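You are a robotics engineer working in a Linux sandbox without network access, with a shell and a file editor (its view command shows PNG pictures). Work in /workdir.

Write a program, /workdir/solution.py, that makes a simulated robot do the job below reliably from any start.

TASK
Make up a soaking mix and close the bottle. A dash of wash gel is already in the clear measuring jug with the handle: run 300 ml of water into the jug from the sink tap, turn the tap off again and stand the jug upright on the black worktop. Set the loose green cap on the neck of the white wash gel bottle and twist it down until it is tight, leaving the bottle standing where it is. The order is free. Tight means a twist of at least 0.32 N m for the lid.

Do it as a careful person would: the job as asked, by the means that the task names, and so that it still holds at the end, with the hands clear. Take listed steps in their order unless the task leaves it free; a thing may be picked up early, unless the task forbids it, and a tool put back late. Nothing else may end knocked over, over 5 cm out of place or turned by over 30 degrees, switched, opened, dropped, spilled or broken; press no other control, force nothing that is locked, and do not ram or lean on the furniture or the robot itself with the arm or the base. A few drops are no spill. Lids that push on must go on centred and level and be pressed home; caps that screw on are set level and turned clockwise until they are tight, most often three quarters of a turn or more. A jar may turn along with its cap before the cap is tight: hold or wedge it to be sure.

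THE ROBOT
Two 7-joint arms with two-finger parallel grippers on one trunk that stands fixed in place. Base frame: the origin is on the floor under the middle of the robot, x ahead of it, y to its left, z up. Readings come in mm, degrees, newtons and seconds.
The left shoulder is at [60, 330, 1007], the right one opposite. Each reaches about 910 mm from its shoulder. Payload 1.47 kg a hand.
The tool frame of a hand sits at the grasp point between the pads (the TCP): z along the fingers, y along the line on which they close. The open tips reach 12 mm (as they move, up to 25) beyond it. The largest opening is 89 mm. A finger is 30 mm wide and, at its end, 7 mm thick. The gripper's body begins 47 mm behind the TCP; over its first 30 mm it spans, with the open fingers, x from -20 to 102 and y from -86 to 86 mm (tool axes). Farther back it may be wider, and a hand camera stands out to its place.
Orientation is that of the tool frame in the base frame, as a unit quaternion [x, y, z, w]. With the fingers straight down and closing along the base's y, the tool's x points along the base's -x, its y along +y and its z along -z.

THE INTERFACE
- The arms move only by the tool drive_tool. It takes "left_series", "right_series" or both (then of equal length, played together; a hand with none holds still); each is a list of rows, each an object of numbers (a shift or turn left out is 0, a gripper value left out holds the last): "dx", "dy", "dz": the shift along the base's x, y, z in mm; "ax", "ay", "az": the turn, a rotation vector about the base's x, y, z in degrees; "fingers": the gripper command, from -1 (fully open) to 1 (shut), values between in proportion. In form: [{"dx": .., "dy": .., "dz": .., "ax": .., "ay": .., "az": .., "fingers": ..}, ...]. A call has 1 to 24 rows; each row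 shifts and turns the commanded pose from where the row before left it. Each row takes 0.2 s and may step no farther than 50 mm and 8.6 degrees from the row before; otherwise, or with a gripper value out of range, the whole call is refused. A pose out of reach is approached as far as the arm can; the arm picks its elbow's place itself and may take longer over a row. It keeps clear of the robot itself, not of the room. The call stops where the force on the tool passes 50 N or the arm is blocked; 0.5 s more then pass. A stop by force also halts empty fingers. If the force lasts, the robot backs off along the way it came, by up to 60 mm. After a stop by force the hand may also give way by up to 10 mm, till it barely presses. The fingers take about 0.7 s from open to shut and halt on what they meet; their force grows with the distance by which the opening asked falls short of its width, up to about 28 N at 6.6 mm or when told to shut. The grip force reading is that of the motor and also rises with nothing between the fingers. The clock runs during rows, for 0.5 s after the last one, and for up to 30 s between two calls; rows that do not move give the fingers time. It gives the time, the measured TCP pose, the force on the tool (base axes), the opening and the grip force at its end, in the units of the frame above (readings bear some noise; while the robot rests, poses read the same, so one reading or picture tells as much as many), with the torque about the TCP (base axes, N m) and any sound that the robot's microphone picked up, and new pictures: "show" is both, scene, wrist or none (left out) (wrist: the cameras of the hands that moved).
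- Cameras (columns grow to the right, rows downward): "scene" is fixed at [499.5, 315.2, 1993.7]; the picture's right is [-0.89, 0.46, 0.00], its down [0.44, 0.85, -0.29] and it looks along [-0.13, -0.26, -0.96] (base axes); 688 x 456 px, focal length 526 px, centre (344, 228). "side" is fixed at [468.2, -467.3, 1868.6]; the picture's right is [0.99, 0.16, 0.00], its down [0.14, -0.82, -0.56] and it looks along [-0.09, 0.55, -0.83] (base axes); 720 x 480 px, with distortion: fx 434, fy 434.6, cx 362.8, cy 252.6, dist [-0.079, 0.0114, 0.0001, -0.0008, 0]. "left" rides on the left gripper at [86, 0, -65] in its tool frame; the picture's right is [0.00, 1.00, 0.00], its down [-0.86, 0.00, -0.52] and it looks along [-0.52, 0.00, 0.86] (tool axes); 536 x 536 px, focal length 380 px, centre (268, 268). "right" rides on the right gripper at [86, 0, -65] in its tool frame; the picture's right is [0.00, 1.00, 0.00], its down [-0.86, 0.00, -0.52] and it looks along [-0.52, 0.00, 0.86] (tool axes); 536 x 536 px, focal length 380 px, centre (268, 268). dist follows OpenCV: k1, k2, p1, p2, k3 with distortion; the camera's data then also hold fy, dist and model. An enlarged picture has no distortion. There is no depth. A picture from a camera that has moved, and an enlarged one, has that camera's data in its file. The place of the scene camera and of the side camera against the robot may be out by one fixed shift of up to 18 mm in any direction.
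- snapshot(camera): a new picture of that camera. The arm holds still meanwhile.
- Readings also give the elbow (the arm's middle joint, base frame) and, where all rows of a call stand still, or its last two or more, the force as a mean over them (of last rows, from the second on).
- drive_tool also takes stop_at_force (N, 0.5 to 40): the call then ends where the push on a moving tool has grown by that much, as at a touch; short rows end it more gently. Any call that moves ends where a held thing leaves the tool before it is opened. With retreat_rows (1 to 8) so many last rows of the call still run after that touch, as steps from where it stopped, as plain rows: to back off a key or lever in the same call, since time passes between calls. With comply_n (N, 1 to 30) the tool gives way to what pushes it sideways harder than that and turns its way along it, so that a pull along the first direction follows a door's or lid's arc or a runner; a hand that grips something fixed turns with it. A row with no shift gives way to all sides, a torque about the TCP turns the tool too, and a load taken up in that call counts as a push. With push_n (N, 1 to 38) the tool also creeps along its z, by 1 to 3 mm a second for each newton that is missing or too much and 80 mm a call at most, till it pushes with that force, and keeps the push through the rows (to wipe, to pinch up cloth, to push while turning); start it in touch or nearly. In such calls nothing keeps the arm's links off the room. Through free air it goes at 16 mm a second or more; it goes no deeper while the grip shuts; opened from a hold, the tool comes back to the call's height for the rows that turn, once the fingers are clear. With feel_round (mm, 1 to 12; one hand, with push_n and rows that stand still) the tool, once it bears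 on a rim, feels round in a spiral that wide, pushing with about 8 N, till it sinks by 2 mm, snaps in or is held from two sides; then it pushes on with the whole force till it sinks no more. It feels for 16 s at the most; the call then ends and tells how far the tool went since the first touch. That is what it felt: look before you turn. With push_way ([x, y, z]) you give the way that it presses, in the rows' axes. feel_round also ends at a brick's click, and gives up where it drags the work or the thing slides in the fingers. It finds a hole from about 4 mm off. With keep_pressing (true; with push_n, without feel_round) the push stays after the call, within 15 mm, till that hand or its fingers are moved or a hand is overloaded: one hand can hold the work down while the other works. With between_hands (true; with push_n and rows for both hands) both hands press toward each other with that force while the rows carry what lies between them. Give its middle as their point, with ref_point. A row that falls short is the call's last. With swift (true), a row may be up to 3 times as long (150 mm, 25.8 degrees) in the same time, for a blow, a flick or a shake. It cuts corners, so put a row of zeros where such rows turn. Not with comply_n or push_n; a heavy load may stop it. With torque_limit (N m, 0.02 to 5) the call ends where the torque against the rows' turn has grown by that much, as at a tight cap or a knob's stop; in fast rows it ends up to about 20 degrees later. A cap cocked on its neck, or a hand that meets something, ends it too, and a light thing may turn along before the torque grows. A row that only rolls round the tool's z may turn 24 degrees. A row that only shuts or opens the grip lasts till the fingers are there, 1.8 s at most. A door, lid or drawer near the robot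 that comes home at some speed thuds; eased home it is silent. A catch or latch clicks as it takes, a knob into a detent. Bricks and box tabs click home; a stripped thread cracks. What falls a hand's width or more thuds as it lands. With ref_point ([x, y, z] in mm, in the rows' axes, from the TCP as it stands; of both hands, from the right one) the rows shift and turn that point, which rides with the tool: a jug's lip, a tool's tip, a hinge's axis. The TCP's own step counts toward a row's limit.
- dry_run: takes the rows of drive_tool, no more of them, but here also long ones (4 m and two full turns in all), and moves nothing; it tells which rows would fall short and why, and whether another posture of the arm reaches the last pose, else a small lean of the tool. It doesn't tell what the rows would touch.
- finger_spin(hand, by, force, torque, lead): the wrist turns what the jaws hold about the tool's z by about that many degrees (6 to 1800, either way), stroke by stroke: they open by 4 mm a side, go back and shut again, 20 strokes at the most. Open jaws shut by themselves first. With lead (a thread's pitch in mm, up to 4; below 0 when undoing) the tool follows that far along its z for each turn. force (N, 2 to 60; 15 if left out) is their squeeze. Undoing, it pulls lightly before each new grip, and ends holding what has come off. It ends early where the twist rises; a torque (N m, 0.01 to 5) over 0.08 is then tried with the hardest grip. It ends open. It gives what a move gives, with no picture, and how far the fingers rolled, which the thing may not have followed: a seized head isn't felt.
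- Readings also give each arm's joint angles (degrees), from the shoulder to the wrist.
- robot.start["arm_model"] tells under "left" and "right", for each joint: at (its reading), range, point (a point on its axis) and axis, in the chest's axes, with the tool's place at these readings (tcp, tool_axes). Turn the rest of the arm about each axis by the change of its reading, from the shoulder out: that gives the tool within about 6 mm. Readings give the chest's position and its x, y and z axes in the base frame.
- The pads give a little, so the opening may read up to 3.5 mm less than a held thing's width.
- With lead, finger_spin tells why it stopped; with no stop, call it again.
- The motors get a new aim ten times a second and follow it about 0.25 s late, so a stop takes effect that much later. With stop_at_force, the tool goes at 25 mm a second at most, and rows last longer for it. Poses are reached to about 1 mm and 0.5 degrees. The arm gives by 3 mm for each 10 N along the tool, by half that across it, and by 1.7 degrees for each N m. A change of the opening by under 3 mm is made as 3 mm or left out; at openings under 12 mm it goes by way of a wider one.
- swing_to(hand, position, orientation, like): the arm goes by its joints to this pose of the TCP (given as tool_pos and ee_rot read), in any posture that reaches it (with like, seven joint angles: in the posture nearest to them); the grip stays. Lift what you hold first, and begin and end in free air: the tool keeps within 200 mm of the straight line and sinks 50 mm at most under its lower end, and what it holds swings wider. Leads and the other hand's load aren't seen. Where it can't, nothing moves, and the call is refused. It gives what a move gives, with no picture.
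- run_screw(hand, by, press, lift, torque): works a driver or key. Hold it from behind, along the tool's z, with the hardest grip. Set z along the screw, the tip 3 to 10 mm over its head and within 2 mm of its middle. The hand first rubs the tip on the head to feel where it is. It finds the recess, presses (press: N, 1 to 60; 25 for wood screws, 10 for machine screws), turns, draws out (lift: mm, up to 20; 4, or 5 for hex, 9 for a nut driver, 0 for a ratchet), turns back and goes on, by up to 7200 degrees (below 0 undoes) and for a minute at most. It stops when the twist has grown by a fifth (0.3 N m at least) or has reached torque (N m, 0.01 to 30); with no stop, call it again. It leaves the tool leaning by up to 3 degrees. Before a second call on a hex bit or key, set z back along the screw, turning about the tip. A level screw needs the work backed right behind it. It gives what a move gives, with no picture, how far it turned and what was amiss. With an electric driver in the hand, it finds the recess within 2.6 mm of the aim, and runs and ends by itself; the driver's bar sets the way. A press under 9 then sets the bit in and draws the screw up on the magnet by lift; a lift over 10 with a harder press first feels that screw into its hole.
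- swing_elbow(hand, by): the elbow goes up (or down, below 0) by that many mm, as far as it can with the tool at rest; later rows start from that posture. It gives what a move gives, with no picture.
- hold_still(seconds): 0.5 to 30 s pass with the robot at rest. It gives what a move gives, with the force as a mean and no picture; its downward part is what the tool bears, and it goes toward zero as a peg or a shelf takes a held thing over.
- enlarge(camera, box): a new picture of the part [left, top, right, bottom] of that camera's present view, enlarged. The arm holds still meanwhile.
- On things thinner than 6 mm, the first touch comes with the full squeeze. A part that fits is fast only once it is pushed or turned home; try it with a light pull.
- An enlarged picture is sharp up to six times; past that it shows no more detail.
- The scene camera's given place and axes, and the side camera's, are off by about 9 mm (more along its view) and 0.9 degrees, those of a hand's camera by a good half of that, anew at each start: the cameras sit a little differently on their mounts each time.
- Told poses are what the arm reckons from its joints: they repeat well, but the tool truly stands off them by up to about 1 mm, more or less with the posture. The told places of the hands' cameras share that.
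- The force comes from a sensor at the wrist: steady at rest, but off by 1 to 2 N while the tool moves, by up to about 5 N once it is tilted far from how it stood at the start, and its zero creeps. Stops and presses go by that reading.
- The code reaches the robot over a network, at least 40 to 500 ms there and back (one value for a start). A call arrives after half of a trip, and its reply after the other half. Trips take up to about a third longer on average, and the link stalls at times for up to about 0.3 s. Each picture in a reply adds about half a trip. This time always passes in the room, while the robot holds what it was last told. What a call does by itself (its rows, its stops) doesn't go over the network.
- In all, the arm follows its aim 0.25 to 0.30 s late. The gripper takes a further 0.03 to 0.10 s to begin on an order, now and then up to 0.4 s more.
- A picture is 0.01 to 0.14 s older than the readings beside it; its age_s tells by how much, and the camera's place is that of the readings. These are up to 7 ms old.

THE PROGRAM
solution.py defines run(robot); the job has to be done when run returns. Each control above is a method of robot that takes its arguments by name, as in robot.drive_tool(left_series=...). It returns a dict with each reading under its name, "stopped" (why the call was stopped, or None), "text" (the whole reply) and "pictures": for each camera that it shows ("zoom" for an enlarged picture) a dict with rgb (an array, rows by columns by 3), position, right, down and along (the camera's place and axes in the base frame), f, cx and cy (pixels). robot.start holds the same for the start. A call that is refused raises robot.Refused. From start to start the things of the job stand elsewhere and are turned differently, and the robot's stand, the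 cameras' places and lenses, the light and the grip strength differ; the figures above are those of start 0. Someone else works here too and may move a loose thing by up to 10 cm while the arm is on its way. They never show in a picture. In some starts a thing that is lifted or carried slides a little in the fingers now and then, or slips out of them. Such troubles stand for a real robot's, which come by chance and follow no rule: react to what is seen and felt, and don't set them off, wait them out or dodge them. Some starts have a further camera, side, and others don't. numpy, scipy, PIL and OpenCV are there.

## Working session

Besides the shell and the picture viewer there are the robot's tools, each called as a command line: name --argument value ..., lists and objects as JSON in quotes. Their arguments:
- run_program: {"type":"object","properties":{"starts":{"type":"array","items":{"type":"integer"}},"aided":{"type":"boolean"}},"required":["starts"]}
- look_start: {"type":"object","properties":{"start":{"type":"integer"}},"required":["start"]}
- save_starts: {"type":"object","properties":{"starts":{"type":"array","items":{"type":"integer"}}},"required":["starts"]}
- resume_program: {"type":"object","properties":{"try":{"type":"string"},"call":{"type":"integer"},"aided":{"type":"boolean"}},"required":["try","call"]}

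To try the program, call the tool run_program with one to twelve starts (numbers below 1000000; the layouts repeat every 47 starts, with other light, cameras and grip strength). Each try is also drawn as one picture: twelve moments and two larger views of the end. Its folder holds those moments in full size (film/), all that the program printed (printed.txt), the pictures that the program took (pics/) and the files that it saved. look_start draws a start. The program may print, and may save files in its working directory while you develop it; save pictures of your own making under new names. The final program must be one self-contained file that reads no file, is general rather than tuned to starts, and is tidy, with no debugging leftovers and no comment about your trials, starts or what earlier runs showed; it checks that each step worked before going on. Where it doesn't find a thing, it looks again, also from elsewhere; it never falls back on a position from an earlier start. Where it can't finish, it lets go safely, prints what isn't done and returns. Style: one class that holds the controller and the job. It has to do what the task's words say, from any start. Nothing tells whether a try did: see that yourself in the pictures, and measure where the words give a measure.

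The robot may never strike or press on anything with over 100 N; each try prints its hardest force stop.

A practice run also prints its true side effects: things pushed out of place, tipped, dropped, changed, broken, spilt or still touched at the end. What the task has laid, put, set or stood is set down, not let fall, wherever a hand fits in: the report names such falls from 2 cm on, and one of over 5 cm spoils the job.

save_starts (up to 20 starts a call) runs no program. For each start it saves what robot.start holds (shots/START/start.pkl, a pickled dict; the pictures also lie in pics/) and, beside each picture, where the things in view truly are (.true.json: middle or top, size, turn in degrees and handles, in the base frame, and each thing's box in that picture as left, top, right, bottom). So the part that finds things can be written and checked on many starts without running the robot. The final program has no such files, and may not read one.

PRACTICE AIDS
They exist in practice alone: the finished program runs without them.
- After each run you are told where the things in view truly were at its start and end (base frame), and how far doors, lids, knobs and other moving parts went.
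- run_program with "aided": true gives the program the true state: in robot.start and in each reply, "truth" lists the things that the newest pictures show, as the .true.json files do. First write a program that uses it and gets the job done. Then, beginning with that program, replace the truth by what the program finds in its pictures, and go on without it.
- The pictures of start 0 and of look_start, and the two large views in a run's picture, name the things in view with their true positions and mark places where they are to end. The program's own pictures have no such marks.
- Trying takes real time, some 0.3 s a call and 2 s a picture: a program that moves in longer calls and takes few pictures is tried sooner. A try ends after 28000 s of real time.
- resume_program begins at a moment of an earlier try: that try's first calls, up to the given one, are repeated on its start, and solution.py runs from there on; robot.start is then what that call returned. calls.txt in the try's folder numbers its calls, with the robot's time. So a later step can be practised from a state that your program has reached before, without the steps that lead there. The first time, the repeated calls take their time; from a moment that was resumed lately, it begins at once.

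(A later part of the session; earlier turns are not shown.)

```bash
cd /workdir; sed -n 92,140p src/b_see.py; cat src/d_see.py src/e_jug.py
```

```text
            weighted = (rows * spread).T * weights / (0.3 + tolerance)
            change = spread * np.linalg.solve(weighted @ (rows * spread) + np.eye(7), weighted @ misses)
        fitted = pose[0] + pose[1] @ change[:3], pose[1] @ turn(change[3:6])
    return fitted, np.mean(clears * (np.abs(misses - rows @ change) < 1.5))


def marks_of(name, eye=None):
    """How a thing shows from above, in its own frame. Given the eye's place there, only the most exact marks."""
    if name == TAP:
        return [(rectangle(*BASIN, SINK_TOP, 45), "grey", less_inside),
                (rectangle(*SINK, SINK_TOP, 20), "grey", more_inside)]
    if name == JUG:
        return [(circle(JUG_RADIUS + 1, JUG_TOP - 1), "grey", bright_line)]
    if name == CUP:
        return [(circle(CUP_RADIUS, CUP_TOP - 1), "grey", bright_line)]
    if name == BOTTLE:
        mouth = circle(MOUTH_RADIUS, NECK_TOP), "grey", less_inside
        if eye is None:
            return [mouth, (circle(COLLAR_RADIUS, COLLAR_TOP), "green", bright_line)]
        return [mouth, (circle(NECK_RADIUS, NECK_TOP), "grey", bright_line)]
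    top = WORKTOP + CAP_HEIGHT if name == CAP else CAPPED_TOP
    outline = circle(CAP_RADIUS - 0.5, top)
    if eye is not None:
        outline[np.sum((eye - outline[:, :3])[:, :2] * outline[:, :2], 1) > 0, 2] -= CAP_HEIGHT - 0.5
    return [(outline, "green", more_inside)]


def search(view, marks, centre, reach, step):
    """The place within reach of a centre where these level marks show best, and how well (0 to 1)."""
    size, scores = 2 * int(reach / step) + 1, []
    for outline, layer, shows in marks:
        outline = outline[::max(len(outline) // 24, 1)]
        outward = np.cross(outline[:, 3:], UP)[:, :2] * 2.2
        cells = np.rint([outline[:, :2] / step + k * outward for k in (-1, 0, 1)]).astype(int)
        margin = np.abs(cells).max()
        line = (np.arange(size + 2 * margin) - size // 2 - margin) * step
        grid = np.stack(np.broadcast_arrays(centre[0] + line[:, None], centre[1] + line, outline[0, 2]), -1)
        plan, gain = sample(view, layer, grid), 5 / sample(view, "level", grid)
        score = np.zeros((size, size), np.float32)
        for three in np.moveaxis(cells + margin, 1, 0):
            windows = [np.s_[i:i + size, j:j + size] for i, j in three]
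            score += np.fmin(np.fmax(shows(*(plan[w] for w in windows)) * gain[windows[1]], 0), 1)
        scores.append(score / len(outline))
    score = cv2.GaussianBlur(np.prod(scores, 0) ** (1 / len(scores)), (3, 3), 0.6)
    best = np.unravel_index(score.argmax(), score.shape)
    return centre[:2] + (np.array(best) - size // 2) * step, float(score[best])


def locate(view, name, near=None):

    # ---- Looking

    def picture(self, hand):
        """A picture from the resting hand's camera, with the tool's pose."""
        self.rest()
        return self.robot.snapshot(camera=hand)["pictures"][hand], self.pose(hand)

    def view(self, hand, picture, pose):
        eye, axes = self.mounts[hand]
        return dict(picture, **develop(picture["rgb"]), eye=pose[0] + pose[1] @ eye, axes=pose[1] @ axes)

    def calibrate(self, hand, pictures):
        """Finds how a camera sits on its hand from the outline of the open fingers in the mean of its pictures."""
        picture, (place, tool) = pictures[-1]
        eye = (np.array(picture["position"]) - place) @ tool
        axes = tool.T @ np.array([picture[axis] for axis in ("right", "down", "along")]).T
        view = dict(picture, **develop(np.mean([p["rgb"] for p, _ in pictures], 0)), eye=eye, axes=axes)
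        outline = segments(np.r_[FINGER_EDGES[:, ::-1], FINGER_EDGES * (1, -1, 1)] - eye, 1.0)
        (origin, rotation), share = align(view, [(outline, "grey", less_inside)], (eye, np.eye(3)),
                                          (5, 5, 5, 0.6, 0.6, 0.6), (45, 30, 15, 6, 3, 3))
        if share < 0.45:
            raise RuntimeError(f"the {hand} camera does not show the fingers")
        self.mounts[hand] = eye + rotation.T @ (eye - origin), rotation.T @ axes

    def look_round(self, hand, viewpoints):
        """The views from these viewpoints. The first round of a hand also calibrates its camera."""
        pictures = []
        if hand not in self.mounts:
            self.set_fingers(hand, OPEN)
            pictures.append(self.picture(hand))
        for viewpoint in viewpoints:
            self.travel(hand, looking(*viewpoint), DETOURS[1:] + DETOURS[:1])
            pictures.append(self.picture(hand))
        if hand not in self.mounts:
            self.calibrate(hand, pictures)
        return [self.view(hand, *picture) for picture in pictures[-len(viewpoints):]]

    def find_sink(self):
        """Finds the sink unit, and with it the tap, from two views that agree."""
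        found = []
        for viewpoints in SINK_VIEWS:
            found += [locate(view, TAP) for view in self.look_round(RIGHT, viewpoints)]
            for a, b in itertools.combinations([place for place, share in found if share > 0.3], 2):
                if np.linalg.norm(a - b) < 10:
                    self.places[TAP] = (a + b) / 2
                    return
        raise RuntimeError("the sink is not to be seen")

    def survey(self, *needed):
        """Finds the loose things on the worktop anew, and whether the cap is on the bottle."""
        sightings = {name: [] for name in (JUG, CUP, CAP, BOTTLE, CAPPED)}
        for viewpoints in WORKTOP_VIEWS:
            for view, name in itertools.product(self.look_round(LEFT, viewpoints), sightings):
                place, share = locate(view, name)
                if share > 0.6:
                    sightings[name].append((share, place, view))
            best = {name: max(seen, key=lambda sighting: sighting[0], default=(0, None))
                    for name, seen in sightings.items()}
            self.cap_is_on = best[CAPPED][0] > best[BOTTLE][0] and not self.held
            if self.cap_is_on:
                best[BOTTLE] = best[CAPPED]
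            standing = {JUG, CUP, BOTTLE} if self.cap_is_on else {JUG, CUP, BOTTLE, CAP}
            if self.held:
                standing.remove(self.held[0])
            places = {name: best[name][1] for name in standing if best[name][0]}
            missing = standing - set(places)
            if not missing:
                break
        if JUG in places:
            places[JUG][2] = handle_azimuth([view for _, _, view in sightings[JUG]], places[JUG])
        self.places = {TAP: self.places[TAP], **places}
        for name in missing.intersection(needed):
            raise RuntimeError(f"the {name} is not to be seen")

    def confirm(self, name, within=12.0):
        """Measures a thing's place from close by with the left camera. Returns the view."""
        view, known = self.view(LEFT, *self.picture(LEFT)), self.places[name]
        place, share = locate(view, CAPPED if name == BOTTLE and self.cap_is_on else name, known)
        if share < 0.4 or np.linalg.norm(place[:2] - known[:2]) > within:
            raise RuntimeError(f"the {name} is no longer where it was seen")
        self.places[name] = np.r_[place[:2], known[2]]
        return view

    def held_pose(self, height):
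        """The pose of the held thing's own point at this height, if it still sits in the fingers as it was taken."""
        _, place, grip = self.held
        tcp, axes = self.pose(LEFT)
        rotation = axes @ grip[1].T
        return tcp + rotation @ (placed((0, 0, height), place) - grip[0]), rotation @ turn(UP * azimuth(grip[1][:, 0]))

    def jug_slide(self):
        """How far the rim of the held jug is seen to have moved in the fingers."""
        self.check_held()
        view, expected = self.view(LEFT, *self.picture(LEFT)), self.held_pose(JUG_TOP - 1)
        marks = [(circle(JUG_RADIUS + 1, 0, 96), "grey", bright_line)]
        (centre, _), share = align(view, marks, expected, (2, 1, 5, 1, 2, 0), (40, 25, 12, 6))
        return np.linalg.norm(centre - expected[0]) if share > 0.08 else np.inf

    def surface_rise(self, view, level):
        """How far above this level the surface in the held jug is seen; 0 if it does not show."""
        centre, radius = self.held_pose(level)[0], surface_radius(level)
        marks = [(circle(radius, 0, 120), "red", less_inside)]
        (seen, _), share = align(view, marks, (centre, np.eye(3)), (5, 5, 15, 0, 0, 0), (20, 10, 4, 3))
        ray_slope = radius / (view["eye"][2] - seen[2])
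        return (seen[2] - centre[2]) * ray_slope / (ray_slope + JUG_SLOPE) if share > 0.45 else 0.0

    def note_slide(self, rise):
        """Records that the held thing sits this much higher in the fingers."""
        name, place, grip = self.held
        self.held = name, place, shifted(grip, -rise * UP)

    def cap_in_hand(self, view):
        """The centre of the held cap's underside in the tool frame, or None. Its height shows only roughly, and a
        little too low, so the view corrects that only after a clear slide."""
        for leeway in (5, 0.5):
            foot, axes = self.held_pose(WORKTOP)
            outline = marks_of(CAP, (view["eye"] - foot) @ axes + UP * WORKTOP)[0][0] - np.r_[UP * WORKTOP, 0, 0, 0]
            marks = [(outline[np.abs(outline[:, 1]) < 16.5], "green", more_inside)]
            (seen, _), share = align(view, marks, (foot, axes), (4, 0.5, leeway, 0, 1, 0), (40, 25, 12, 5, 3, 3))
            if share < 0.3 or np.linalg.norm(seen - foot) > 13:
                return None
            rise = seen[2] - foot[2] + 1
            if abs(rise) > 3:
                self.note_slide(rise)
        return (seen - self.pose(LEFT)[0]) @ self.pose(LEFT)[1]

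    # ---- Taking up and setting down

    def take_up(self, name, grip, narrowest, widest):
        self.reach_for(LEFT, grip, name)
        self.grasp(LEFT, name, narrowest, widest)
        self.held, self.carrier = (name, self.places.pop(name), self.pose(LEFT)), LEFT
        del self.ways_out[LEFT]

    def check_held(self):
        if self.held and self.gap(self.carrier) < 2:
            name, self.held = self.held[0], None
            raise RuntimeError(f"the {name} has slipped from the fingers")

    @staticmethod
    def carried(place, grip, goal, twist):
        """The pose in which a hand that took a thing from `place` by `grip` has it turned, and its frame at `goal`."""
        origin = pose_of(place)[0]
        return shifted(swivelled(grip, origin, UP * twist), goal - origin)

    def plan_stand(self, release):
        """A free place for the held thing (for the jug, off the ways to the bottle) and the pose that has it there."""
        (name, place, grip), hand, stands = self.held, self.carrier, []
        others = [self.places[other][:2] for other in (JUG, BOTTLE, CAP, CUP) if other in self.places]
        if name == JUG and BOTTLE in self.places:
            for start in (self.shoulder(RIGHT), self.places.get(CAP, self.places[BOTTLE])):
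                others += list(np.linspace(start[:2], self.places[BOTTLE][:2], 12))
        for spot in placed(STANDS[hand], self.places[TAP]):
            room = min([np.linalg.norm(spot[:2] - other) for other in others], default=np.inf)
            stands.append((np.linalg.norm((spot - self.pose(hand)[0])[:2]) / 10 - min(room, 170), tuple(spot)))
        for (_, spot), aside in itertools.product(sorted(stands)[:60], (0, -40, 40)):
            twist = azimuth(spot - self.shoulder(hand)) + aside - azimuth(grip[1][:, 0])
            down = self.carried(place, grip, np.array(spot), twist)
            above = self.route(hand, self.posture(hand), shifted(down, CARRY_HEIGHT * UP), self.loaded(hand))[1]
            there = self.straight(hand, above, down, self.loaded(hand), [WORKTOP])
            if self.straight(hand, there, shifted(down, 65 * UP), hand_balls(release), [WORKTOP]):
                return np.r_[spot[:2], place[2] + twist], down
        raise RuntimeError(f"there is no free place for the {name}")

    def set_down(self):
        """Stands what is carried, if anything, on a free part of the worktop."""
        if not self.held:
            return
        name, hand, release = self.held[0], self.carrier, self.gap(self.carrier) + 22
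        place, down = self.plan_stand(release)
        self.travel(hand, shifted(down, CARRY_HEIGHT * UP))
        if not self.move(hand, shifted(down, -14 * UP), 2.0, stop_at_force=3.0):
            raise RuntimeError(f"the {name} was not felt to meet the worktop")
        self.check_held()
        self.places[name], self.held = place, None
        self.note_way_out(hand, release, 65 * UP)
        self.withdraw(hand)

    # ---- The water

    def at_sink(self, point):
        return placed(point, self.places[TAP])

    def rim_grip(self, side, facing, tilt):
        """The pose that pinches the jug's rim at the azimuth `side`, square to its sloping wall."""
        rim = placed((0, 0, JUG_TOP - 10), self.places[JUG]) + heading(side) * (JUG_RADIUS - 3)
        return rim - heading(facing) * 2, turn(heading(side + 90) * np.degrees(JUG_SLOPE)) @ leaning(facing, tilt)

    def under_spout(self, place, grip, side, facing, twist):
        """The poses that hold the jug, turned by `twist`, in front of the spout and under it."""
        goal = np.r_[self.at_sink(SPOUT)[:2], CARRY_HEIGHT] - 14 * heading(facing + twist) + 5 * heading(side + twist)
        under = self.carried(place, grip, goal, twist)
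        return shifted(under, -110 * heading(facing + twist)), under

    def plan_jug(self):
        """Side, facing and tilt of a grip on the jug, and the turn with which it can be held under the spout."""
        place, fingers, grips = self.places[JUG], hand_balls(33), []
        to_spout = azimuth(self.at_sink(SPOUT) - self.shoulder(LEFT))
        for facing, way, tilt in itertools.product(to_spout + np.arange(-180, 180, 12), (-90, 90), (40, 50)):
            grip = self.rim_grip(facing + way, facing, tilt)
            room = self.clearance(LEFT, self.body(LEFT, grip, None, fingers), [JUG])
            if room > 10:
                cost = abs(facing - to_spout) / 10 + (way > 0) * 8 + (tilt - 40) / 2 - min(room, 30)
                grips.append((cost, facing + way, facing, tilt))
        for _, side, facing, tilt in sorted(grips):
            grip = self.rim_grip(side, facing, tilt)
            _, above = self.route(LEFT, self.posture(LEFT), shifted(grip, 65 * UP), fingers)
            lifted = self.straight(LEFT, self.straight(LEFT, above, grip, fingers, [JUG]),
                                   shifted(grip, CARRY_HEIGHT * UP), fingers, [JUG])
            loaded = np.r_[hand_balls(9), jug_balls(place, grip)]
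            for twist in to_spout - facing + np.array([0, -15, 15, -30]):
                before, under = self.under_spout(place, grip, side, facing, twist)
                del self.places[JUG]
                there = self.straight(LEFT, self.route(LEFT, lifted, before, loaded)[1], under, loaded)
                self.places[JUG] = place
                if there:
                    return side, facing, tilt, twist
        raise RuntimeError("no grip on the jug takes it to the spout")

    def lever_grip(self):
        """The pose of the right hand with one finger above the shut lever and one below it."""
        return self.at_sink(LEVER_GRIP), turn(UP * self.places[TAP][2]) @ LEVER_GRIP_AXES

    def work_lever(self, lifts):
        """Turns the gripped lever about its pivot by these angles, a row for each."""
        grip, axis = self.pose(RIGHT), heading(self.places[TAP][2] + 90)
        stopped = self.drive(RIGHT, [self.row(rotation=axis * lift) for lift in lifts],
                             ref_point=(self.at_sink(LEVER_PIVOT) - grip[0]).tolist())
        if stopped:
            self.move(RIGHT, grip)
            raise RuntimeError(f"the lever was stopped: {stopped}")

    def gauge(self, zeroing=False):
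        """Finds the amount of still water roughly by the weight that the left hand bears, and exactly by the level that
        its camera sees. Zeroing sets both measures to the amount that is known. Returns the gain."""
        view, before = self.view(LEFT, *self.picture(LEFT)), self.water
        self.check_held()
        weight = -self.reading(LEFT, "mean force")[2] / WATER_WEIGHT
        if zeroing:
            self.level_bias = self.surface_rise(view, level_of(self.water))
        else:
            level = level_of(weight - self.tare)
            self.water = water_at(level + self.surface_rise(view, level + self.level_bias))
        self.tare = weight - self.water
        return self.water - before

    def water_is_done(self):
        return self.tap_is_shut and self.water > WATER - WATER_TOLERANCE

    def run_water(self):
        """Fills the jug dose by dose. One call opens and shuts the tap, so that its time is exact, and each dose tells
        the flow for the next. At the end the jug must gain no more with the hand off the lever."""
        self.gauge(zeroing=True)
        self.grasp(RIGHT, "lever", 24, 46)
        self.tap_is_shut = False
        self.work_lever([-LEVER_PRESS])
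        lift, flow = LEVER_PRESS + LEVER_LIFT, 2 * LEVER_LIFT
        while self.water < WATER - WATER_TOLERANCE / 2 and lift < 25:
            wait = int(np.clip((WATER - self.water) / flow / ROW_TIME - 1.2, 0, 18))
            self.work_lever([lift / 3] * 3 + [0] * wait + [-lift / 3] * 3)
            self.rest(FOAM_TIME)
            gain = self.gauge()
            if wait > 8 or gain < 2:
                flow = max(gain, 0) / (wait + 1.5) / ROW_TIME
            if flow < 8:
                lift, flow = lift + 2, flow + 8
        self.withdraw(RIGHT)
        self.rest(FOAM_TIME)
        self.tap_is_shut = self.gauge() < 3
        if not self.water_is_done():
            raise RuntimeError("too little water gets into the jug" if self.tap_is_shut else "the tap still runs")

    def fill_jug(self):
        """Holds the jug under the spout with the left hand while the right one works the tap, then stands it down."""
        self.set_down()
        self.survey(JUG)
        if self.water_is_done():
            return
        self.set_fingers(RIGHT, 62)
        self.travel(RIGHT, backed(self.lever_grip(), 70))
        self.reach_for(RIGHT, self.lever_grip(), "lever")
        side, facing, tilt, twist = self.plan_jug()
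        self.set_fingers(LEFT, 33)
        self.travel(LEFT, shifted(self.rim_grip(side, facing, tilt), 65 * UP))
        self.confirm(JUG)
        self.take_up(JUG, self.rim_grip(side, facing, tilt), 3, 16)
        before, under = self.under_spout(*self.held[1:], side, facing, twist)
        self.move(LEFT, shifted(self.pose(LEFT), CARRY_HEIGHT * UP))
        self.check_jug_held()
        self.travel(LEFT, before)
        self.check_jug_held()
        try:
            self.move(LEFT, under)
            self.run_water()
        finally:
            self.withdraw(RIGHT)
            self.move(LEFT, before)
        self.set_down()
        self.confirm(JUG, 35.0)

    def check_jug_held(self):
        if self.jug_slide() > 7:
            raise RuntimeError("the jug has moved in the fingers")
```

```bash
cd /workdir; cat src/f_cap.py src/z_run.py; python3 -m pyflakes solution.py 2>&1 | head
```

```text
    # ---- Setting the cap on

    @staticmethod
    def cap_grip(foot, facing, tilt):
        """The pose that holds a cap whose underside is centred at `foot`, the fingers ending just short of that."""
        axes, inset = leaning(facing, tilt), min(tilt / 3, 8.0)
        rise = 2.5 + (16 - inset) * np.sin(np.radians(tilt))
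        return foot + rise * UP - axes @ (-inset, 0, tip_depth(2 * CAP_RADIUS)), axes

    def neck(self, depth=0.0):
        return placed((0, 0, NECK_TOP - depth), self.places[BOTTLE])

    def over_neck(self, facing, tilt):
        """The pose from which the left camera sees the bottle's neck past a held cap."""
        return self.cap_grip(self.neck() + 32 * UP - 50 * heading(facing), facing, tilt)

    def plan_neck(self, posture, tilts, strokes):
        """The facing and tilt in which the left hand gets to the neck, and the stroke that it can turn there."""
        outward, fingers = azimuth(self.neck() - self.shoulder(LEFT)), hand_balls(CAP_RELEASE)
        for tilt, stroke, aside in itertools.product(tilts, strokes, (0, 40, -40, 80, -80)):
            facing = outward + aside + stroke / 2
            first, last = (self.cap_grip(self.neck(CAP_OVERLAP), f, tilt) for f in (facing, facing - stroke))
            there = self.route(LEFT, posture, self.over_neck(facing, tilt), fingers)[1]
            for pose in (shifted(first, 40 * UP), first, last, shifted(last, 40 * UP)):
                there = self.straight(LEFT, there, pose, fingers, [BOTTLE])
            if there:
                return facing, tilt, stroke
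        return None

    def plan_cap(self):
        """The facing and tilt of a grip on the loose cap that also serves on the neck, and the facing there."""
        foot, fingers = placed((0, 0, WORKTOP), self.places[CAP]), hand_balls(CAP_APPROACH)
        outward = azimuth(foot - self.shoulder(LEFT))
        tilts = [tilt for tilt in CAP_TILTS if self.plan_neck(self.posture(LEFT), [tilt], [0])]
        for least_room, tilt, aside in itertools.product((20, 8), tilts, sorted(range(-165, 181, 15), key=abs)):
            grip = self.cap_grip(foot, outward + aside, tilt)
            if self.clearance(LEFT, self.body(LEFT, grip, None, fingers), [CAP, WORKTOP]) < least_room:
                continue
            above = self.route(LEFT, self.posture(LEFT), backed(grip, 60), fingers)[1]
            at_neck = self.straight(LEFT, above, grip, fingers, [CAP, WORKTOP]) and self.plan_neck(above, [tilt], [0])
            if at_neck:
                return outward + aside, tilt, at_neck[0]
        raise RuntimeError("no grip on the cap takes it to the bottle")

    def take_cap(self, facing, tilt):
        self.set_fingers(LEFT, CAP_APPROACH)
        self.travel(LEFT, backed(self.cap_grip(placed((0, 0, WORKTOP), self.places[CAP]), facing, tilt), 60))
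        self.confirm(CAP)
        self.take_up(CAP, self.cap_grip(placed((0, 0, WORKTOP), self.places[CAP]), facing, tilt), *CAP_WIDTHS)
        self.move(LEFT, backed(self.pose(LEFT), 60))
        self.check_held()

    def turn_cap_over(self, tilt):
        """Passes the held cap to the right hand, which faces the left one and so stands it down the other way up."""
        giving, taking = (swivelled(self.cap_grip(HANDOVER - UP * CAP_HEIGHT / 2, roll, lean), HANDOVER, (way, 0, 0))
                          for roll, lean, way in zip(HANDOVER_ROLLS, (tilt, 0), (-90, 90)))
        self.park(LEFT)
        self.set_fingers(RIGHT, CAP_APPROACH)
        self.travel(RIGHT, backed(taking, 90))
        self.travel(LEFT, giving)
        self.settle(LEFT, giving, 1.0)
        self.reach_for(RIGHT, taking, CAP)
        self.grasp(RIGHT, CAP, *CAP_WIDTHS)
        self.held, self.carrier = (CAP, np.zeros(3), self.cap_grip(WORKTOP * UP, 0, 0)), RIGHT
        del self.ways_out[RIGHT]
        self.note_way_out(LEFT, CAP_APPROACH, (0, 90, 0))
        self.withdraw(LEFT)
        self.park(LEFT)
        self.clear_hands()

    def feel_for_neck(self, on_rim, facing):
        """Lowers the cap again and again, each time where the neck most likely is, for as long as it meets the rim at
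        the level that is expected. Returns how far below that level it last touched."""
        grid = np.mgrid[-4:4.1:0.25, -4:4.1:0.25].reshape(2, -1).T
        offsets, chances = grid @ heading(facing + np.array([0, 90])), np.exp(-grid ** 2 @ (0.25, 0.5))
        for _ in range(12):
            aim = shifted(on_rim, offsets[chances.argmax()])
            self.settle(LEFT, shifted(aim, 4 * UP), 0.6)
            self.move(LEFT, shifted(aim, -(CAP_OVERLAP + 8) * UP), 1.1, stop_at_force=2.0)
            self.check_held()
            touch = self.pose(LEFT)[0] - on_rim[0]
            if abs(touch[2]) > 2:
                break
            chances *= 1 - 0.9 * np.exp(-np.sum((offsets - touch)[:, :2] ** 2, 1) / 1.3)
            self.move(LEFT, shifted(self.pose(LEFT), 4 * UP))
        return -touch[2]

    def set_cap_on(self):
        """Takes the loose cap, sets it over the neck and lets go. A touch at an odd level tells that the cap slid in
        the fingers; if it keeps meeting the rim wherever it is lowered, it is upside down."""
        taking, tilt, facing = self.plan_cap()
        self.take_cap(taking, tilt)
        searches = 0
        for _ in range(5):
            self.travel(LEFT, self.over_neck(facing, tilt))
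            foot, axes = self.cap_in_hand(self.confirm(BOTTLE)), leaning(facing, tilt)
            if foot is None:
                break
            on_rim = self.neck() - axes @ foot, axes
            way = glide(self.pose(LEFT), shifted(on_rim, 20 * UP), step=15.0)
            if self.follow(LEFT, way + [shifted(on_rim, z * UP) for z in (15, 11, 8, 6, 4, 4)], stop_at_force=3.0):
                self.check_held()
                sunk = on_rim[0][2] - self.pose(LEFT)[0][2]
            else:
                sunk = self.feel_for_neck(on_rim, facing)
            if -3 < sunk - CAP_OVERLAP < 6:
                self.held, self.cap_is_on, self.cap_turn = None, True, 0.0
                self.note_way_out(LEFT, CAP_RELEASE, 40 * UP)
                self.withdraw(LEFT)
                return
            self.move(LEFT, shifted(on_rim, 28 * UP), 5.0)
            self.note_slide(np.clip(sunk, -8, 8))
            searches += abs(sunk) <= 2
            if searches == 2:
                self.turn_cap_over(tilt)
                break
        self.set_down()
        raise RuntimeError("the cap did not go over the neck")

    # ---- Screwing the cap down

    def plan_strokes(self):
        plan = self.plan_neck(self.posture(LEFT), CAP_TILTS, (100, 70, 45))
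        if plan is None:
            raise RuntimeError("the left hand cannot turn at the bottle's neck")
        return plan

    def bottle_grip(self, facing, tilt, short):
        return self.neck(NECK_TOP - BOTTLE_SHOULDER + 18) - short * heading(facing), leaning(facing, tilt)

    def hold_bottle(self):
        """Takes the standing bottle by its body with the right hand. Returns False if it is out of reach, or if the arm
        was stopped on its way there before."""
        outward, fingers, grips = azimuth(self.neck() - self.shoulder(RIGHT)), hand_balls(OPEN), []
        for aside, tilt, short in itertools.product(range(-90, 91, 6), (90, 84), (3, 11)):
            grip = self.bottle_grip(outward + aside, tilt, short)
            bodies = [self.body(RIGHT, backed(grip, back), None, fingers) for back in (0, 35, 70)]
            room = self.clearance(RIGHT, np.concatenate(bodies), [BOTTLE])
            if room > 12 and np.linalg.norm(grip[0] - self.shoulder(RIGHT)) < 910:
                grips.append((abs(aside) / 10 + (90 - tilt + short) / 2 - min(room, 30), outward + aside, tilt, short))
        parked = looking(*PARKING[RIGHT])
        for _, *choice in sorted(grips)[:40 if self.may_hold_bottle else 0]:
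            grip = self.bottle_grip(*choice)
            there = self.route(RIGHT, self.posture(RIGHT), backed(grip, 70), fingers)[1]
            if self.straight(RIGHT, there, grip, fingers, [BOTTLE]) and self.route(RIGHT, there, parked, fingers)[0]:
                self.set_fingers(RIGHT, OPEN)
                self.may_hold_bottle = False
                self.travel(RIGHT, backed(grip, 70))
                self.may_hold_bottle = True
                self.confirm(BOTTLE)
                self.reach_for(RIGHT, self.bottle_grip(*choice), BOTTLE)
                self.set_fingers(RIGHT, 2 * BOTTLE_RADIUS + 6)
                self.grasp(RIGHT, BOTTLE, 2 * BOTTLE_RADIUS - 6, 2 * BOTTLE_RADIUS + 6)
                return True
        return False

    def grip_cap(self, facing, tilt):
        """Takes the fingers round the cap on the neck to this facing, and grips it."""
        self.set_fingers(LEFT, CAP_RELEASE)
        self.swivel(LEFT, self.neck(), UP * wrap(facing - azimuth(self.pose(LEFT)[1][:, 0])), 8.0)
        self.settle(LEFT, self.cap_grip(self.neck(CAP_OVERLAP + 1), facing, tilt), 1.0)
        self.grasp(LEFT, CAP, *CAP_WIDTHS)

    def wrench(self):
        """The force on the left tool, and the torque that resists its clockwise turn about the bottle's axis. After a
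        rest, the torque is rid of the noise that the force reading adds to it."""
        force = self.reading(LEFT, "wrist_force")
        mean = np.array(self.state.get("left_mean force", force))
        place, axes = self.pose(LEFT)
        shares = np.cross(place - self.neck(), mean) + np.cross(axes @ SENSOR_PLACE, mean - force)
        return mean, (self.reading(LEFT, "wrist_torque") + shares / 1000)[2]

    def run_cap_down(self, facing, tilt, stroke, push, limit, total):
        """Turns the cap clockwise under a push, stroke by stroke, till it has made the total turn or the torque stops
        it twice in one place. Returns whether it was stopped."""
        left, was_stopped = 0.0, False
        while self.cap_turn < total - 10:
            if left < 15:
                self.grip_cap(facing, tilt)
                left = min(stroke, total - self.cap_turn)
            start = azimuth(self.pose(LEFT)[1][:, 0])
            self.drive(LEFT, [self.row(-UP * push * GIVE / 2)] * 2)
            stopped = self.swivel(LEFT, self.neck(), -UP * left, 4.5, torque_limit=limit)
            step = wrap(start - azimuth(self.pose(LEFT)[1][:, 0]))
            if stopped and was_stopped and step < 14:
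                return True
            if not stopped:
                self.drive(LEFT, [self.row(UP * push * GIVE)])
            self.cap_turn, left, was_stopped = self.cap_turn + step, left - step, stopped
        return False

    def tighten_gripped(self, facing, tilt, stroke):
        """Screws down the cap of the held bottle, at last in small steps. Returns the twist that it took."""
        if not self.run_cap_down(facing, tilt, stroke, 4.0, 0.12, self.cap_turn + 540):
            raise RuntimeError("the cap does not meet its seat")
        self.grip_cap(facing, tilt)
        self.rest()
        slack = twist = self.wrench()[1]
        for _ in range(12):
            self.swivel(LEFT, self.neck(), -UP * 3.5, 4.0)
            self.rest()
            twist = self.wrench()[1]
            if twist - slack > 1.4 * TIGHT:
                break
        self.set_fingers(LEFT, CAP_RELEASE)
        self.rest()
        return twist - self.wrench()[1]

    def palm_pose(self, facing, tilt):
        """The pose that has the palm's edge just over the middle of the cap."""
        axes = leaning(facing, tilt)
        return self.neck(NECK_TOP - CAPPED_TOP - 5) - axes @ PALM_EDGE, axes

    def plan_palm(self):
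        """The facing and tilt from which the open hand can turn with its palm's edge on the cap, and its stroke."""
        outward, fingers = azimuth(self.neck() - self.shoulder(LEFT)), hand_balls(OPEN)
        for tilt, stroke, aside in itertools.product((12, 22, 32, 42), (84, 49), (0, 30, -30, 60, -60)):
            facing = outward + aside + stroke / 2
            first, last = self.palm_pose(facing, tilt), self.palm_pose(facing - stroke, tilt)
            there = self.route(LEFT, self.posture(LEFT), backed(first, 75), fingers)[1]
            for pose in (first, last, backed(last, 75)):
                there = self.straight(LEFT, there, pose, fingers, [BOTTLE])
            if there:
                return facing, tilt, stroke
        raise RuntimeError("the palm does not get onto the cap")

    def palm_stroke(self, stroke):
        """Presses the palm straight down on the cap and turns it in steps, three of them on its seat. Where the arm
        gives too far to keep up the whole push at rest, each step dips to it. The worktop's hold grows with the push,
        and so does the twist that a slipping bottle passes on to the cap. Returns that twist, or 0 if the stroke ends
        before it is known. The torque's zero changes as the hand turns, so it is read anew at the end."""
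        self.rest()
        force, _ = bias, slack = self.wrench()
        aim, seated = self.pose(LEFT)[0][2], []
        for _ in range(60):
            push, given = force - bias, self.pose(LEFT)[0][2] - aim
            deeper = min((PALM_PUSH - push[2]) * GIVE * 0.85, MOST_GIVE - given, 12)
            rows = [self.row(np.r_[push[:2] * 0.2, -deeper] / 2)] * 2
            turning = deeper < 2 and push[2] > PALM_PUSH / 2 and np.hypot(*push[:2]) < 3
            if turning:
                dip = UP * max(given * (PALM_PUSH / push[2] - 1) - deeper, 0) / 2
                rows += [self.row(-dip)] * 2 + [self.row(rotation=-2 * UP)] * 3 + [self.row(dip, -0.5 * UP)] * 2
            stopped = self.drive(LEFT, rows, ref_point=(self.pose(LEFT)[1] @ PALM_EDGE).tolist())
            force, torque = self.wrench()
            aim, stroke = self.pose(LEFT)[0][2] if stopped else aim - deeper, stroke - 7 * turning
            if turning and not stopped and (seated or torque - slack > TIGHT / 2):
                seated.append((torque, max(PALM_PUSH / (force - bias)[2], 1)))
            if stroke <= 0 or len(seated) == 3:
                break
        self.drive(LEFT, [self.row(UP * (self.pose(LEFT)[0][2] - aim + 8) / 4)] * 4)
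        self.rest()
        slack = self.wrench()[1]
        twists = [(torque - slack) * scale for torque, scale in seated]
        twist = max(twists, default=0.0)
        return twist if twist > 1.25 * TIGHT or len(twists) == 3 and min(twists) > TIGHT / 2 else 0.0

    def tighten_pressed(self, facing, tilt, stroke):
        """Screws down the cap of a bottle that the worktop holds under the hand's push. Returns the twist it took."""
        self.run_cap_down(facing, tilt, stroke, 12.0, 0.09, FREE_TURN)
        for _ in range(6):
            self.withdraw(LEFT)
            self.set_fingers(LEFT, OPEN)
            facing, tilt, stroke = self.plan_palm()
            self.travel(LEFT, backed(self.palm_pose(facing, tilt), 75))
            self.confirm(BOTTLE)
            self.reach_for(LEFT, self.palm_pose(facing, tilt), BOTTLE)
            twist = self.palm_stroke(stroke)
            if twist:
                return twist
        raise RuntimeError("the cap does not meet its seat")

    def close_bottle(self):
        """Sets the cap on and screws it tight, with the bottle in the right hand where that reaches it."""
        self.survey(BOTTLE, CAP)
        self.set_down()
        if not self.cap_is_on:
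            self.set_cap_on()
        self.set_fingers(LEFT, CAP_RELEASE)
        facing, tilt, stroke = self.plan_strokes()
        self.travel(LEFT, self.over_neck(facing, tilt))
        self.confirm(BOTTLE)
        bottle_is_held = self.hold_bottle()
        if bottle_is_held:
            facing, tilt, stroke = self.plan_strokes()
            self.travel(LEFT, self.over_neck(facing, tilt))
            self.confirm(BOTTLE)
        grip = self.cap_grip(self.neck(CAP_OVERLAP + 1), facing, tilt)
        self.move(LEFT, shifted(grip, 40 * UP))
        self.reach_for(LEFT, grip, CAP)
        twist = (self.tighten_gripped if bottle_is_held else self.tighten_pressed)(facing, tilt, stroke)
        self.withdraw(LEFT)
        self.withdraw(RIGHT)
        self.confirm(BOTTLE)
        first_time, self.tightness = not self.tightness, max(self.tightness, twist)
        if self.tightness < TIGHT and (first_time or bottle_is_held):
            raise RuntimeError(f"the cap took a twist of only {twist:.2f} N m")

    # ---- The job

    def attempt(self, step, attempts=ATTEMPTS):
        """Runs a step till it works, freeing the hands after each failure. Returns whether it worked."""
        for _ in range(attempts):
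            try:
                step()
                return True
            except (RuntimeError, self.robot.Refused) as trouble:
                print(f"{step.__name__}: {trouble}")
                self.withdraw(RIGHT)
                self.withdraw(LEFT)
                with contextlib.suppress(RuntimeError):
                    self.park(RIGHT)
        return False

    def park(self, hand):
        self.travel(hand, looking(*PARKING[hand]))

    def clear_hands(self):
        self.set_down()
        self.park(self.carrier)
        self.park(RIGHT if self.carrier == LEFT else LEFT)

    def run(self):
        undone = ["the water", "the cap"]
        if self.attempt(self.find_sink):
            for part, step in zip(undone.copy(), (self.fill_jug, self.close_bottle)):
                if self.attempt(step):
                    undone.remove(part)
                self.attempt(self.clear_hands, 2)
        print(f"Water in the jug: {self.water:.0f} ml. Twist on the cap: {self.tightness:.2f} N m.")
        if not self.tap_is_shut:
            undone.append("shutting the tap")
        if 0 < self.tightness < TIGHT:
            undone.append("the full twist")
        if undone:
            print("Not done:", ", ".join(undone))


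def run(robot):
    SoakingMix(robot).run()
python3.13: No module named pyflakes
```

```bash
cd /workdir; python3 - <<'E'
import ast,re,collections
src=open('solution.py').read()
t=ast.parse(src)
defs=set()
for n in ast.walk(t):
    if isinstance(n,(ast.FunctionDef,ast.ClassDef)): defs.add(n.name)
for n in t.body:
    if isinstance(n,ast.Assign):
        for x in ast.walk(n.targets[0]):
            if isinstance(x,ast.Name): defs.add(x.id)
for d in sorted(defs):
    if len(re.findall(r'\b'+d+r'\b',src))<2: print('unused',d)
print(re.findall(r'open\(|imwrite|truth|pickle|DEBUG',src))
E
mkdir -p old/v5; cp src/*.py old/v5/; md5sum solution.py; tail -5 solution.py
```

```text
unused __init__
[]
97fda80dbd76fe4751978492172cbd07  solution.py
            print("Not done:", ", ".join(undone))


def run(robot):
    SoakingMix(robot).run()
```

run_program --starts '[32,33,34,35,36,37,38,39,40,41,42,43]'

```text
start 32: the program ran to its end; ended at 274 s after 169 calls; force stops 0; side effects: none; picture: runs/039_start32/film.png
truly, at the start (base frame, mm): measuring jug middle [451.0, 40.0, 985.0], turned 173.0 degrees; black worktop top [630.0, 650.0, 920.0], turned -90.0 degrees; wash gel bottle middle [441.0, 196.0, 1019.0], turned 148.0 degrees; lid middle [570.0, 350.0, 928.0], turned -90.0 degrees; dosing cup middle [647.0, 200.0, 955.0], turned -90.0 degrees; tumble dryer power key middle [354.0, 173.0, 808.0], slid to -0.0 (shut 0.0, open 3.0)
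truly, at the end (base frame, mm): measuring jug middle [748.0, 335.0, 985.0], turned 176.0 degrees; black worktop top [630.0, 650.0, 920.0], turned -90.0 degrees; wash gel bottle middle [442.0, 197.0, 1019.0], turned 148.0 degrees; lid middle [442.0, 197.0, 1114.0], turned -42.0 degrees; sink tap middle [774.0, -283.0, 997.0], turned to 0.0 degrees (shut 0.0, open 50.0)
truly, parts that move: tumble dryer power key slides from 0 (shut) to 3 (open) mm: -0 at the start, -0 to -0 on the way, -0 at the end; sink tap turns from 0 (shut) to 50 (open) degrees: -0 at the start, -0 to 0.6 on the way, 0 at the end
Water in the jug: 300 ml. Twist on the cap: 0.46 N m.

start 33: the program ran to its end; ended at 276 s after 165 calls; force stops 0; side effects: none; picture: runs/039_start33/film.png
truly, at the start (base frame, mm): measuring jug middle [814.0, 89.0, 985.0], turned -10.0 degrees; black worktop top [680.0, 650.0, 920.0], turned -90.0 degrees; wash gel bottle middle [550.0, 180.0, 1019.0], turned 30.0 degrees; tumble dryer power key middle [404.0, 173.0, 808.0], slid to -0.0 (shut 0.0, open 3.0); lid middle [620.0, 350.0, 928.0], turned -90.0 degrees
truly, at the end (base frame, mm): measuring jug middle [765.0, 147.0, 985.0], turned 36.0 degrees; black worktop top [680.0, 650.0, 920.0], turned -90.0 degrees; wash gel bottle middle [548.0, 181.0, 1019.0], turned 29.0 degrees; lid middle [548.0, 181.0, 1114.0], turned -17.0 degrees; sink tap middle [824.0, -283.0, 997.0], turned to -0.0 degrees (shut 0.0, open 50.0)
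truly, parts that move: tumble dryer power key slides from 0 (shut) to 3 (open) mm: -0 at the start, -0 to -0 on the way, -0 at the end; sink tap turns from 0 (shut) to 50 (open) degrees: -0 at the start, -0 to 0.6 on the way, -0 at the end
Water in the jug: 298 ml. Twist on the cap: 0.45 N m.

start 34: the program ran to its end; ended at 306 s after 166 calls; force stops 0; side effects: none; picture: runs/039_start34/film.png
truly, at the start (base frame, mm): measuring jug middle [484.0, 93.0, 985.0], turned -177.0 degrees; wash gel bottle middle [392.0, 369.0, 1019.0], turned -11.0 degrees
truly, at the end (base frame, mm): measuring jug middle [755.0, 187.0, 985.0], turned 171.0 degrees; wash gel bottle middle [391.0, 368.0, 1019.0], turned -11.0 degrees; lid middle [391.0, 368.0, 1114.0], turned 7.0 degrees; sink tap middle [774.0, -233.0, 997.0], turned to -0.0 degrees (shut 0.0, open 50.0); dosing cup middle [604.0, 250.0, 955.0], turned -90.0 degrees
truly, parts that move: sink tap turns from 0 (shut) to 50 (open) degrees: -0 at the start, -0 to 0.3 on the way, -0 at the end; tumble dryer start key slides from 0 (shut) to 3 (open) mm: -0 at the start, -0 to -0 on the way, -0 at the end; tumble dryer buzzer key slides from 0 (shut) to 3 (open) mm: -0 at the start, -0 to -0 on the way, -0 at the end; tumble dryer time key slides from 0 (shut) to 3 (open) mm: -0 at the start, -0 to -0 on the way, -0 at the end; tumble dryer level key slides from 0 (shut) to 3 (open) mm: -0 at the start, -0 to -0 on the way, -0 at the end; tumble dryer programme dial turns from -144 (shut) to 144 (open) degrees: 0 at the start, 0 to 0 on the way, 0 at the end; tumble dryer delay key slides from 0 (shut) to 3 (open) mm: -0 at the start, -0 to -0 on the way, -0 at the end
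Water in the jug: 299 ml. Twist on the cap: 0.48 N m.

start 35: the program ran to its end; ended at 296 s after 170 calls; force stops 0; side effects: none; picture: runs/039_start35/film.png
truly, at the start (base frame, mm): measuring jug middle [561.0, 56.0, 985.0], turned 49.0 degrees; black worktop top [580.0, 600.0, 920.0], turned -90.0 degrees; wash gel bottle middle [351.0, 79.0, 1019.0], turned -90.0 degrees; lid middle [520.0, 300.0, 928.0], turned -90.0 degrees; dosing cup middle [700.0, 196.0, 955.0], turned -90.0 degrees
truly, at the end (base frame, mm): measuring jug middle [559.0, 104.0, 985.0], turned 89.0 degrees; black worktop top [580.0, 600.0, 920.0], turned -90.0 degrees; wash gel bottle middle [349.0, 79.0, 1019.0], turned -91.0 degrees; lid middle [349.0, 79.0, 1114.0], turned -29.0 degrees; sink tap middle [724.0, -333.0, 997.0], turned to -0.0 degrees (shut 0.0, open 50.0)
truly, parts that move: sink tap turns from 0 (shut) to 50 (open) degrees: -0 at the start, -0 to 0.6 on the way, -0 at the end
Water in the jug: 302 ml. Twist on the cap: 0.47 N m.

start 36: the program ran to its end; ended at 339 s after 183 calls; force stops 0; side effects: none; picture: runs/039_start36/film.png
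truly, at the start (base frame, mm): measuring jug middle [602.0, 91.0, 985.0], turned -23.0 degrees; black worktop top [630.0, 700.0, 920.0], turned -90.0 degrees; wash gel bottle middle [729.0, 351.0, 1019.0], turned -100.0 degrees; lid middle [570.0, 400.0, 928.0], turned -90.0 degrees; tumble dryer power key middle [354.0, 223.0, 808.0], slid to -0.0 (shut 0.0, open 3.0)
truly, at the end (base frame, mm): measuring jug middle [469.0, 312.0, 985.0], turned 22.0 degrees; black worktop top [630.0, 700.0, 920.0], turned -90.0 degrees; wash gel bottle middle [729.0, 350.0, 1019.0], turned -114.0 degrees; sink tap middle [774.0, -233.0, 997.0], turned to -0.0 degrees (shut 0.0, open 50.0); lid middle [729.0, 350.0, 1114.0], turned 52.0 degrees
truly, parts that move: tumble dryer power key slides from 0 (shut) to 3 (open) mm: -0 at the start, -0 to -0 on the way, -0 at the end; sink tap turns from 0 (shut) to 50 (open) degrees: -0 at the start, -0 to 0.3 on the way, -0 at the end
Water in the jug: 300 ml. Twist on the cap: 0.44 N m.

start 37: the program ran to its end; ended at 346 s after 172 calls; force stops 0; side effects: none; picture: runs/039_start37/film.png
truly, at the start (base frame, mm): measuring jug middle [364.0, 66.0, 985.0], turned 7.0 degrees; wash gel bottle middle [472.0, 259.0, 1019.0], turned 114.0 degrees; lid middle [520.0, 350.0, 928.0], turned -90.0 degrees; dosing cup middle [700.0, 162.0, 955.0], turned -90.0 degrees
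truly, at the end (base frame, mm): measuring jug middle [718.0, 353.0, 985.0], turned 108.0 degrees; wash gel bottle middle [471.0, 259.0, 1019.0], turned 114.0 degrees; lid middle [471.0, 259.0, 1114.0], turned 57.0 degrees; sink tap middle [724.0, -283.0, 997.0], turned to -0.0 degrees (shut 0.0, open 50.0); laundry soap bar middle [755.0, -385.0, 969.0], turned -95.0 degrees; navy iron cord middle [729.0, 54.0, 1609.0]
truly, parts that move: sink tap turns from 0 (shut) to 50 (open) degrees: -0 at the start, -0 to 0.2 on the way, -0 at the end
Water in the jug: 299 ml. Twist on the cap: 0.50 N m.

start 38: the program ran to its end; ended at 437 s after 239 calls; force stops 0; side effects: none; picture: runs/039_start38/film.png
truly, at the start (base frame, mm): measuring jug middle [517.0, 41.0, 985.0], turned -149.0 degrees; wash gel bottle middle [786.0, 433.0, 1019.0], turned -66.0 degrees; lid middle [570.0, 350.0, 928.0], turned -90.0 degrees
truly, at the end (base frame, mm): measuring jug middle [727.0, 112.0, 985.0], turned -119.0 degrees; wash gel bottle middle [784.0, 432.0, 1019.0], turned -75.0 degrees; sink tap middle [774.0, -283.0, 997.0], turned to -0.0 degrees (shut 0.0, open 50.0); lid middle [784.0, 432.0, 1114.0], turned 9.0 degrees
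truly, parts that move: sink tap turns from 0 (shut) to 50 (open) degrees: -0 at the start, -0 to -0 on the way, -0 at the end; tumble dryer programme dial turns from -144 (shut) to 144 (open) degrees: 0 at the start, 0 to 0 on the way, 0 at the end
Water in the jug: 306 ml. Twist on the cap: 0.38 N m.

start 39: the program ran to its end; ended at 361 s after 177 calls; force stops 0; side effects: none; picture: runs/039_start39/film.png
truly, at the start (base frame, mm): measuring jug middle [473.0, 27.0, 985.0], turned 3.0 degrees; wash gel bottle middle [723.0, 250.0, 1019.0], turned -37.0 degrees; lid middle [570.0, 350.0, 928.0], turned -90.0 degrees
truly, at the end (base frame, mm): measuring jug middle [475.0, 226.0, 985.0], turned 37.0 degrees; wash gel bottle middle [722.0, 251.0, 1019.0], turned -36.0 degrees; sink tap middle [774.0, -283.0, 997.0], turned to -0.0 degrees (shut 0.0, open 50.0); lid middle [722.0, 251.0, 1114.0], turned 43.0 degrees
truly, parts that move: sink tap turns from 0 (shut) to 50 (open) degrees: -0 at the start, -0 to 0.1 on the way, -0 at the end; tumble dryer programme dial turns from -144 (shut) to 144 (open) degrees: 0 at the start, 0 to 0 on the way, 0 at the end
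Water in the jug: 301 ml. Twist on the cap: 0.53 N m.

start 40: the program ran to its end; ended at 287 s after 171 calls; force stops 0; side effects: none; picture: runs/039_start40/film.png
truly, at the start (base frame, mm): measuring jug middle [484.0, 123.0, 985.0], turned 87.0 degrees; wash gel bottle middle [494.0, 332.0, 1019.0], turned 120.0 degrees; dosing cup middle [621.0, 250.0, 955.0], turned -90.0 degrees; tumble dryer power key middle [354.0, 223.0, 808.0], slid to -0.0 (shut 0.0, open 3.0); lid middle [570.0, 400.0, 928.0], turned -90.0 degrees
truly, at the end (base frame, mm): measuring jug middle [771.0, 199.0, 985.0], turned 116.0 degrees; wash gel bottle middle [490.0, 332.0, 1019.0], turned 120.0 degrees; lid middle [490.0, 332.0, 1114.0], turned 94.0 degrees; sink tap middle [774.0, -233.0, 997.0], turned to -0.0 degrees (shut 0.0, open 50.0)
truly, parts that move: tumble dryer power key slides from 0 (shut) to 3 (open) mm: -0 at the start, -0 to -0 on the way, -0 at the end; sink tap turns from 0 (shut) to 50 (open) degrees: -0 at the start, -0 to 0.1 on the way, -0 at the end
Water in the jug: 301 ml. Twist on the cap: 0.48 N m.

start 41: the program ran to its end; ended at 280 s after 174 calls; force stops 0; side effects: none; picture: runs/039_start41/film.png
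truly, at the start (base frame, mm): measuring jug middle [733.0, 72.0, 985.0], turned -90.0 degrees; wash gel bottle middle [486.0, 198.0, 1019.0], turned -55.0 degrees
truly, at the end (base frame, mm): measuring jug middle [712.0, 176.0, 985.0], turned -28.0 degrees; wash gel bottle middle [485.0, 197.0, 1019.0], turned -55.0 degrees; lid middle [485.0, 197.0, 1114.0], turned -21.0 degrees; sink tap middle [774.0, -233.0, 997.0], turned to -0.0 degrees (shut 0.0, open 50.0)
truly, parts that move: sink tap turns from 0 (shut) to 50 (open) degrees: -0 at the start, -0 to 0.7 on the way, -0 at the end
Water in the jug: 299 ml. Twist on the cap: 0.51 N m.

start 42: the program ran to its end; ended at 543 s after 351 calls; force stops 0; side effects: none; picture: runs/039_start42/film.png
truly, at the start (base frame, mm): measuring jug middle [853.0, 34.0, 985.0], turned 146.0 degrees; black worktop top [630.0, 650.0, 920.0], turned -90.0 degrees; wash gel bottle middle [481.0, 178.0, 1019.0], turned -54.0 degrees
truly, at the end (base frame, mm): measuring jug middle [853.0, 34.0, 985.0], turned 146.0 degrees; black worktop top [630.0, 650.0, 920.0], turned -90.0 degrees; wash gel bottle middle [480.0, 177.0, 1019.0], turned -54.0 degrees; lid middle [480.0, 177.0, 1114.0], turned -14.0 degrees; sink tap middle [774.0, -283.0, 997.0], turned to -0.0 degrees (shut 0.0, open 50.0)
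truly, parts that move: sink tap turns from 0 (shut) to 50 (open) degrees: -0 at the start, -0 to -0 on the way, -0 at the end
fill_jug: the jug is not to be seen
fill_jug: the jug is not to be seen
fill_jug: the jug is not to be seen
fill_jug: the jug is not to be seen
fill_jug: the jug is not to be seen
fill_jug: the jug is not to be seen
fill_jug: the jug is not to be seen
fill_jug: the jug is not to be seen
Water in the jug: 0 ml. Twist on the cap: 0.51 N m.
Not done: the water

start 43: the program ran to its end; ended at 289 s after 174 calls; force stops 0; side effects: none; picture: runs/039_start43/film.png
truly, at the start (base frame, mm): measuring jug middle [600.0, -19.0, 985.0], turned -41.0 degrees; wash gel bottle middle [614.0, 153.0, 1019.0], turned 69.0 degrees; lid middle [570.0, 300.0, 928.0], turned -90.0 degrees
truly, at the end (base frame, mm): measuring jug middle [795.0, 287.0, 985.0], turned 6.0 degrees; wash gel bottle middle [613.0, 154.0, 1019.0], turned 69.0 degrees; lid middle [613.0, 154.0, 1114.0], turned -8.0 degrees; sink tap middle [774.0, -333.0, 997.0], turned to -0.0 degrees (shut 0.0, open 50.0); navy iron cord middle [779.0, 4.0, 1609.0]
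truly, parts that move: sink tap turns from 0 (shut) to 50 (open) degrees: -0 at the start, -0 to 0.4 on the way, -0 at the end
Water in the jug: 300 ml. Twist on the cap: 0.54 N m.
```

```bash
cd /workdir; ls runs/039_start42 runs/039_start42/pics | head -60; head -60 runs/039_start42/calls.txt | cut -c1-200
```

```text
runs/039_start42:
calls.txt
film
film.png
pics
printed.txt
solution.py

runs/039_start42/pics:
000_left.json
000_left.png
000_right.json
000_right.png
000_scene.json
000_scene.png
000_side.json
000_side.png
003_right.json
003_right.png
008_right.json
008_right.png
012_right.json
012_right.png
015_left.json
015_left.png
020_left.json
020_left.png
024_left.json
024_left.png
028_left.json
028_left.png
031_left.json
031_left.png
035_left.json
035_left.png
039_left.json
039_left.png
043_left.json
043_left.png
047_left.json
047_left.png
050_left.json
050_left.png
055_left.json
055_left.png
059_left.json
059_left.png
063_left.json
063_left.png
067_left.json
067_left.png
070_left.json
070_left.png
074_left.json
074_left.png
078_left.json
078_left.png
082_left.json
082_left.png
085_left.json
1 0.9 s drive_tool
2 2.2 s hold_still
3 2.5 s snapshot
4 8.2 s drive_tool
5 9.6 s drive_tool
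6 10.9 s hold_still
7 11.1 s snapshot
8 13.1 s drive_tool
9 14.4 s hold_still
10 14.7 s snapshot
11 16.0 s drive_tool
12 17.3 s hold_still
13 17.5 s snapshot
14 23.3 s drive_tool
15 24.8 s drive_tool
16 26.0 s hold_still
17 26.3 s snapshot
18 29.0 s drive_tool
19 30.3 s hold_still
20 30.5 s snapshot
21 33.1 s drive_tool
22 34.3 s hold_still
23 34.6 s snapshot
24 37.4 s drive_tool
25 38.6 s hold_still
26 38.9 s snapshot
27 41.8 s drive_tool
28 43.1 s hold_still
29 43.4 s snapshot
30 46.9 s drive_tool
31 48.2 s hold_still
32 48.5 s snapshot
33 51.8 s drive_tool
34 53.1 s hold_still
35 53.3 s snapshot
36 56.9 s drive_tool
37 58.1 s hold_still
38 58.4 s snapshot
39 60.7 s drive_tool
40 61.9 s hold_still
41 62.2 s snapshot
42 64.7 s drive_tool
43 67.8 s drive_tool
44 69.0 s hold_still
45 69.2 s snapshot
46 72.0 s drive_tool
47 73.2 s hold_still
48 73.6 s snapshot
49 77.0 s drive_tool
50 78.2 s hold_still
51 78.5 s snapshot
52 81.3 s drive_tool
53 82.5 s hold_still
54 82.8 s snapshot
55 85.7 s drive_tool
56 87.0 s hold_still
57 87.2 s snapshot
58 90.2 s drive_tool
59 91.4 s hold_still
60 91.7 s snapshot
```

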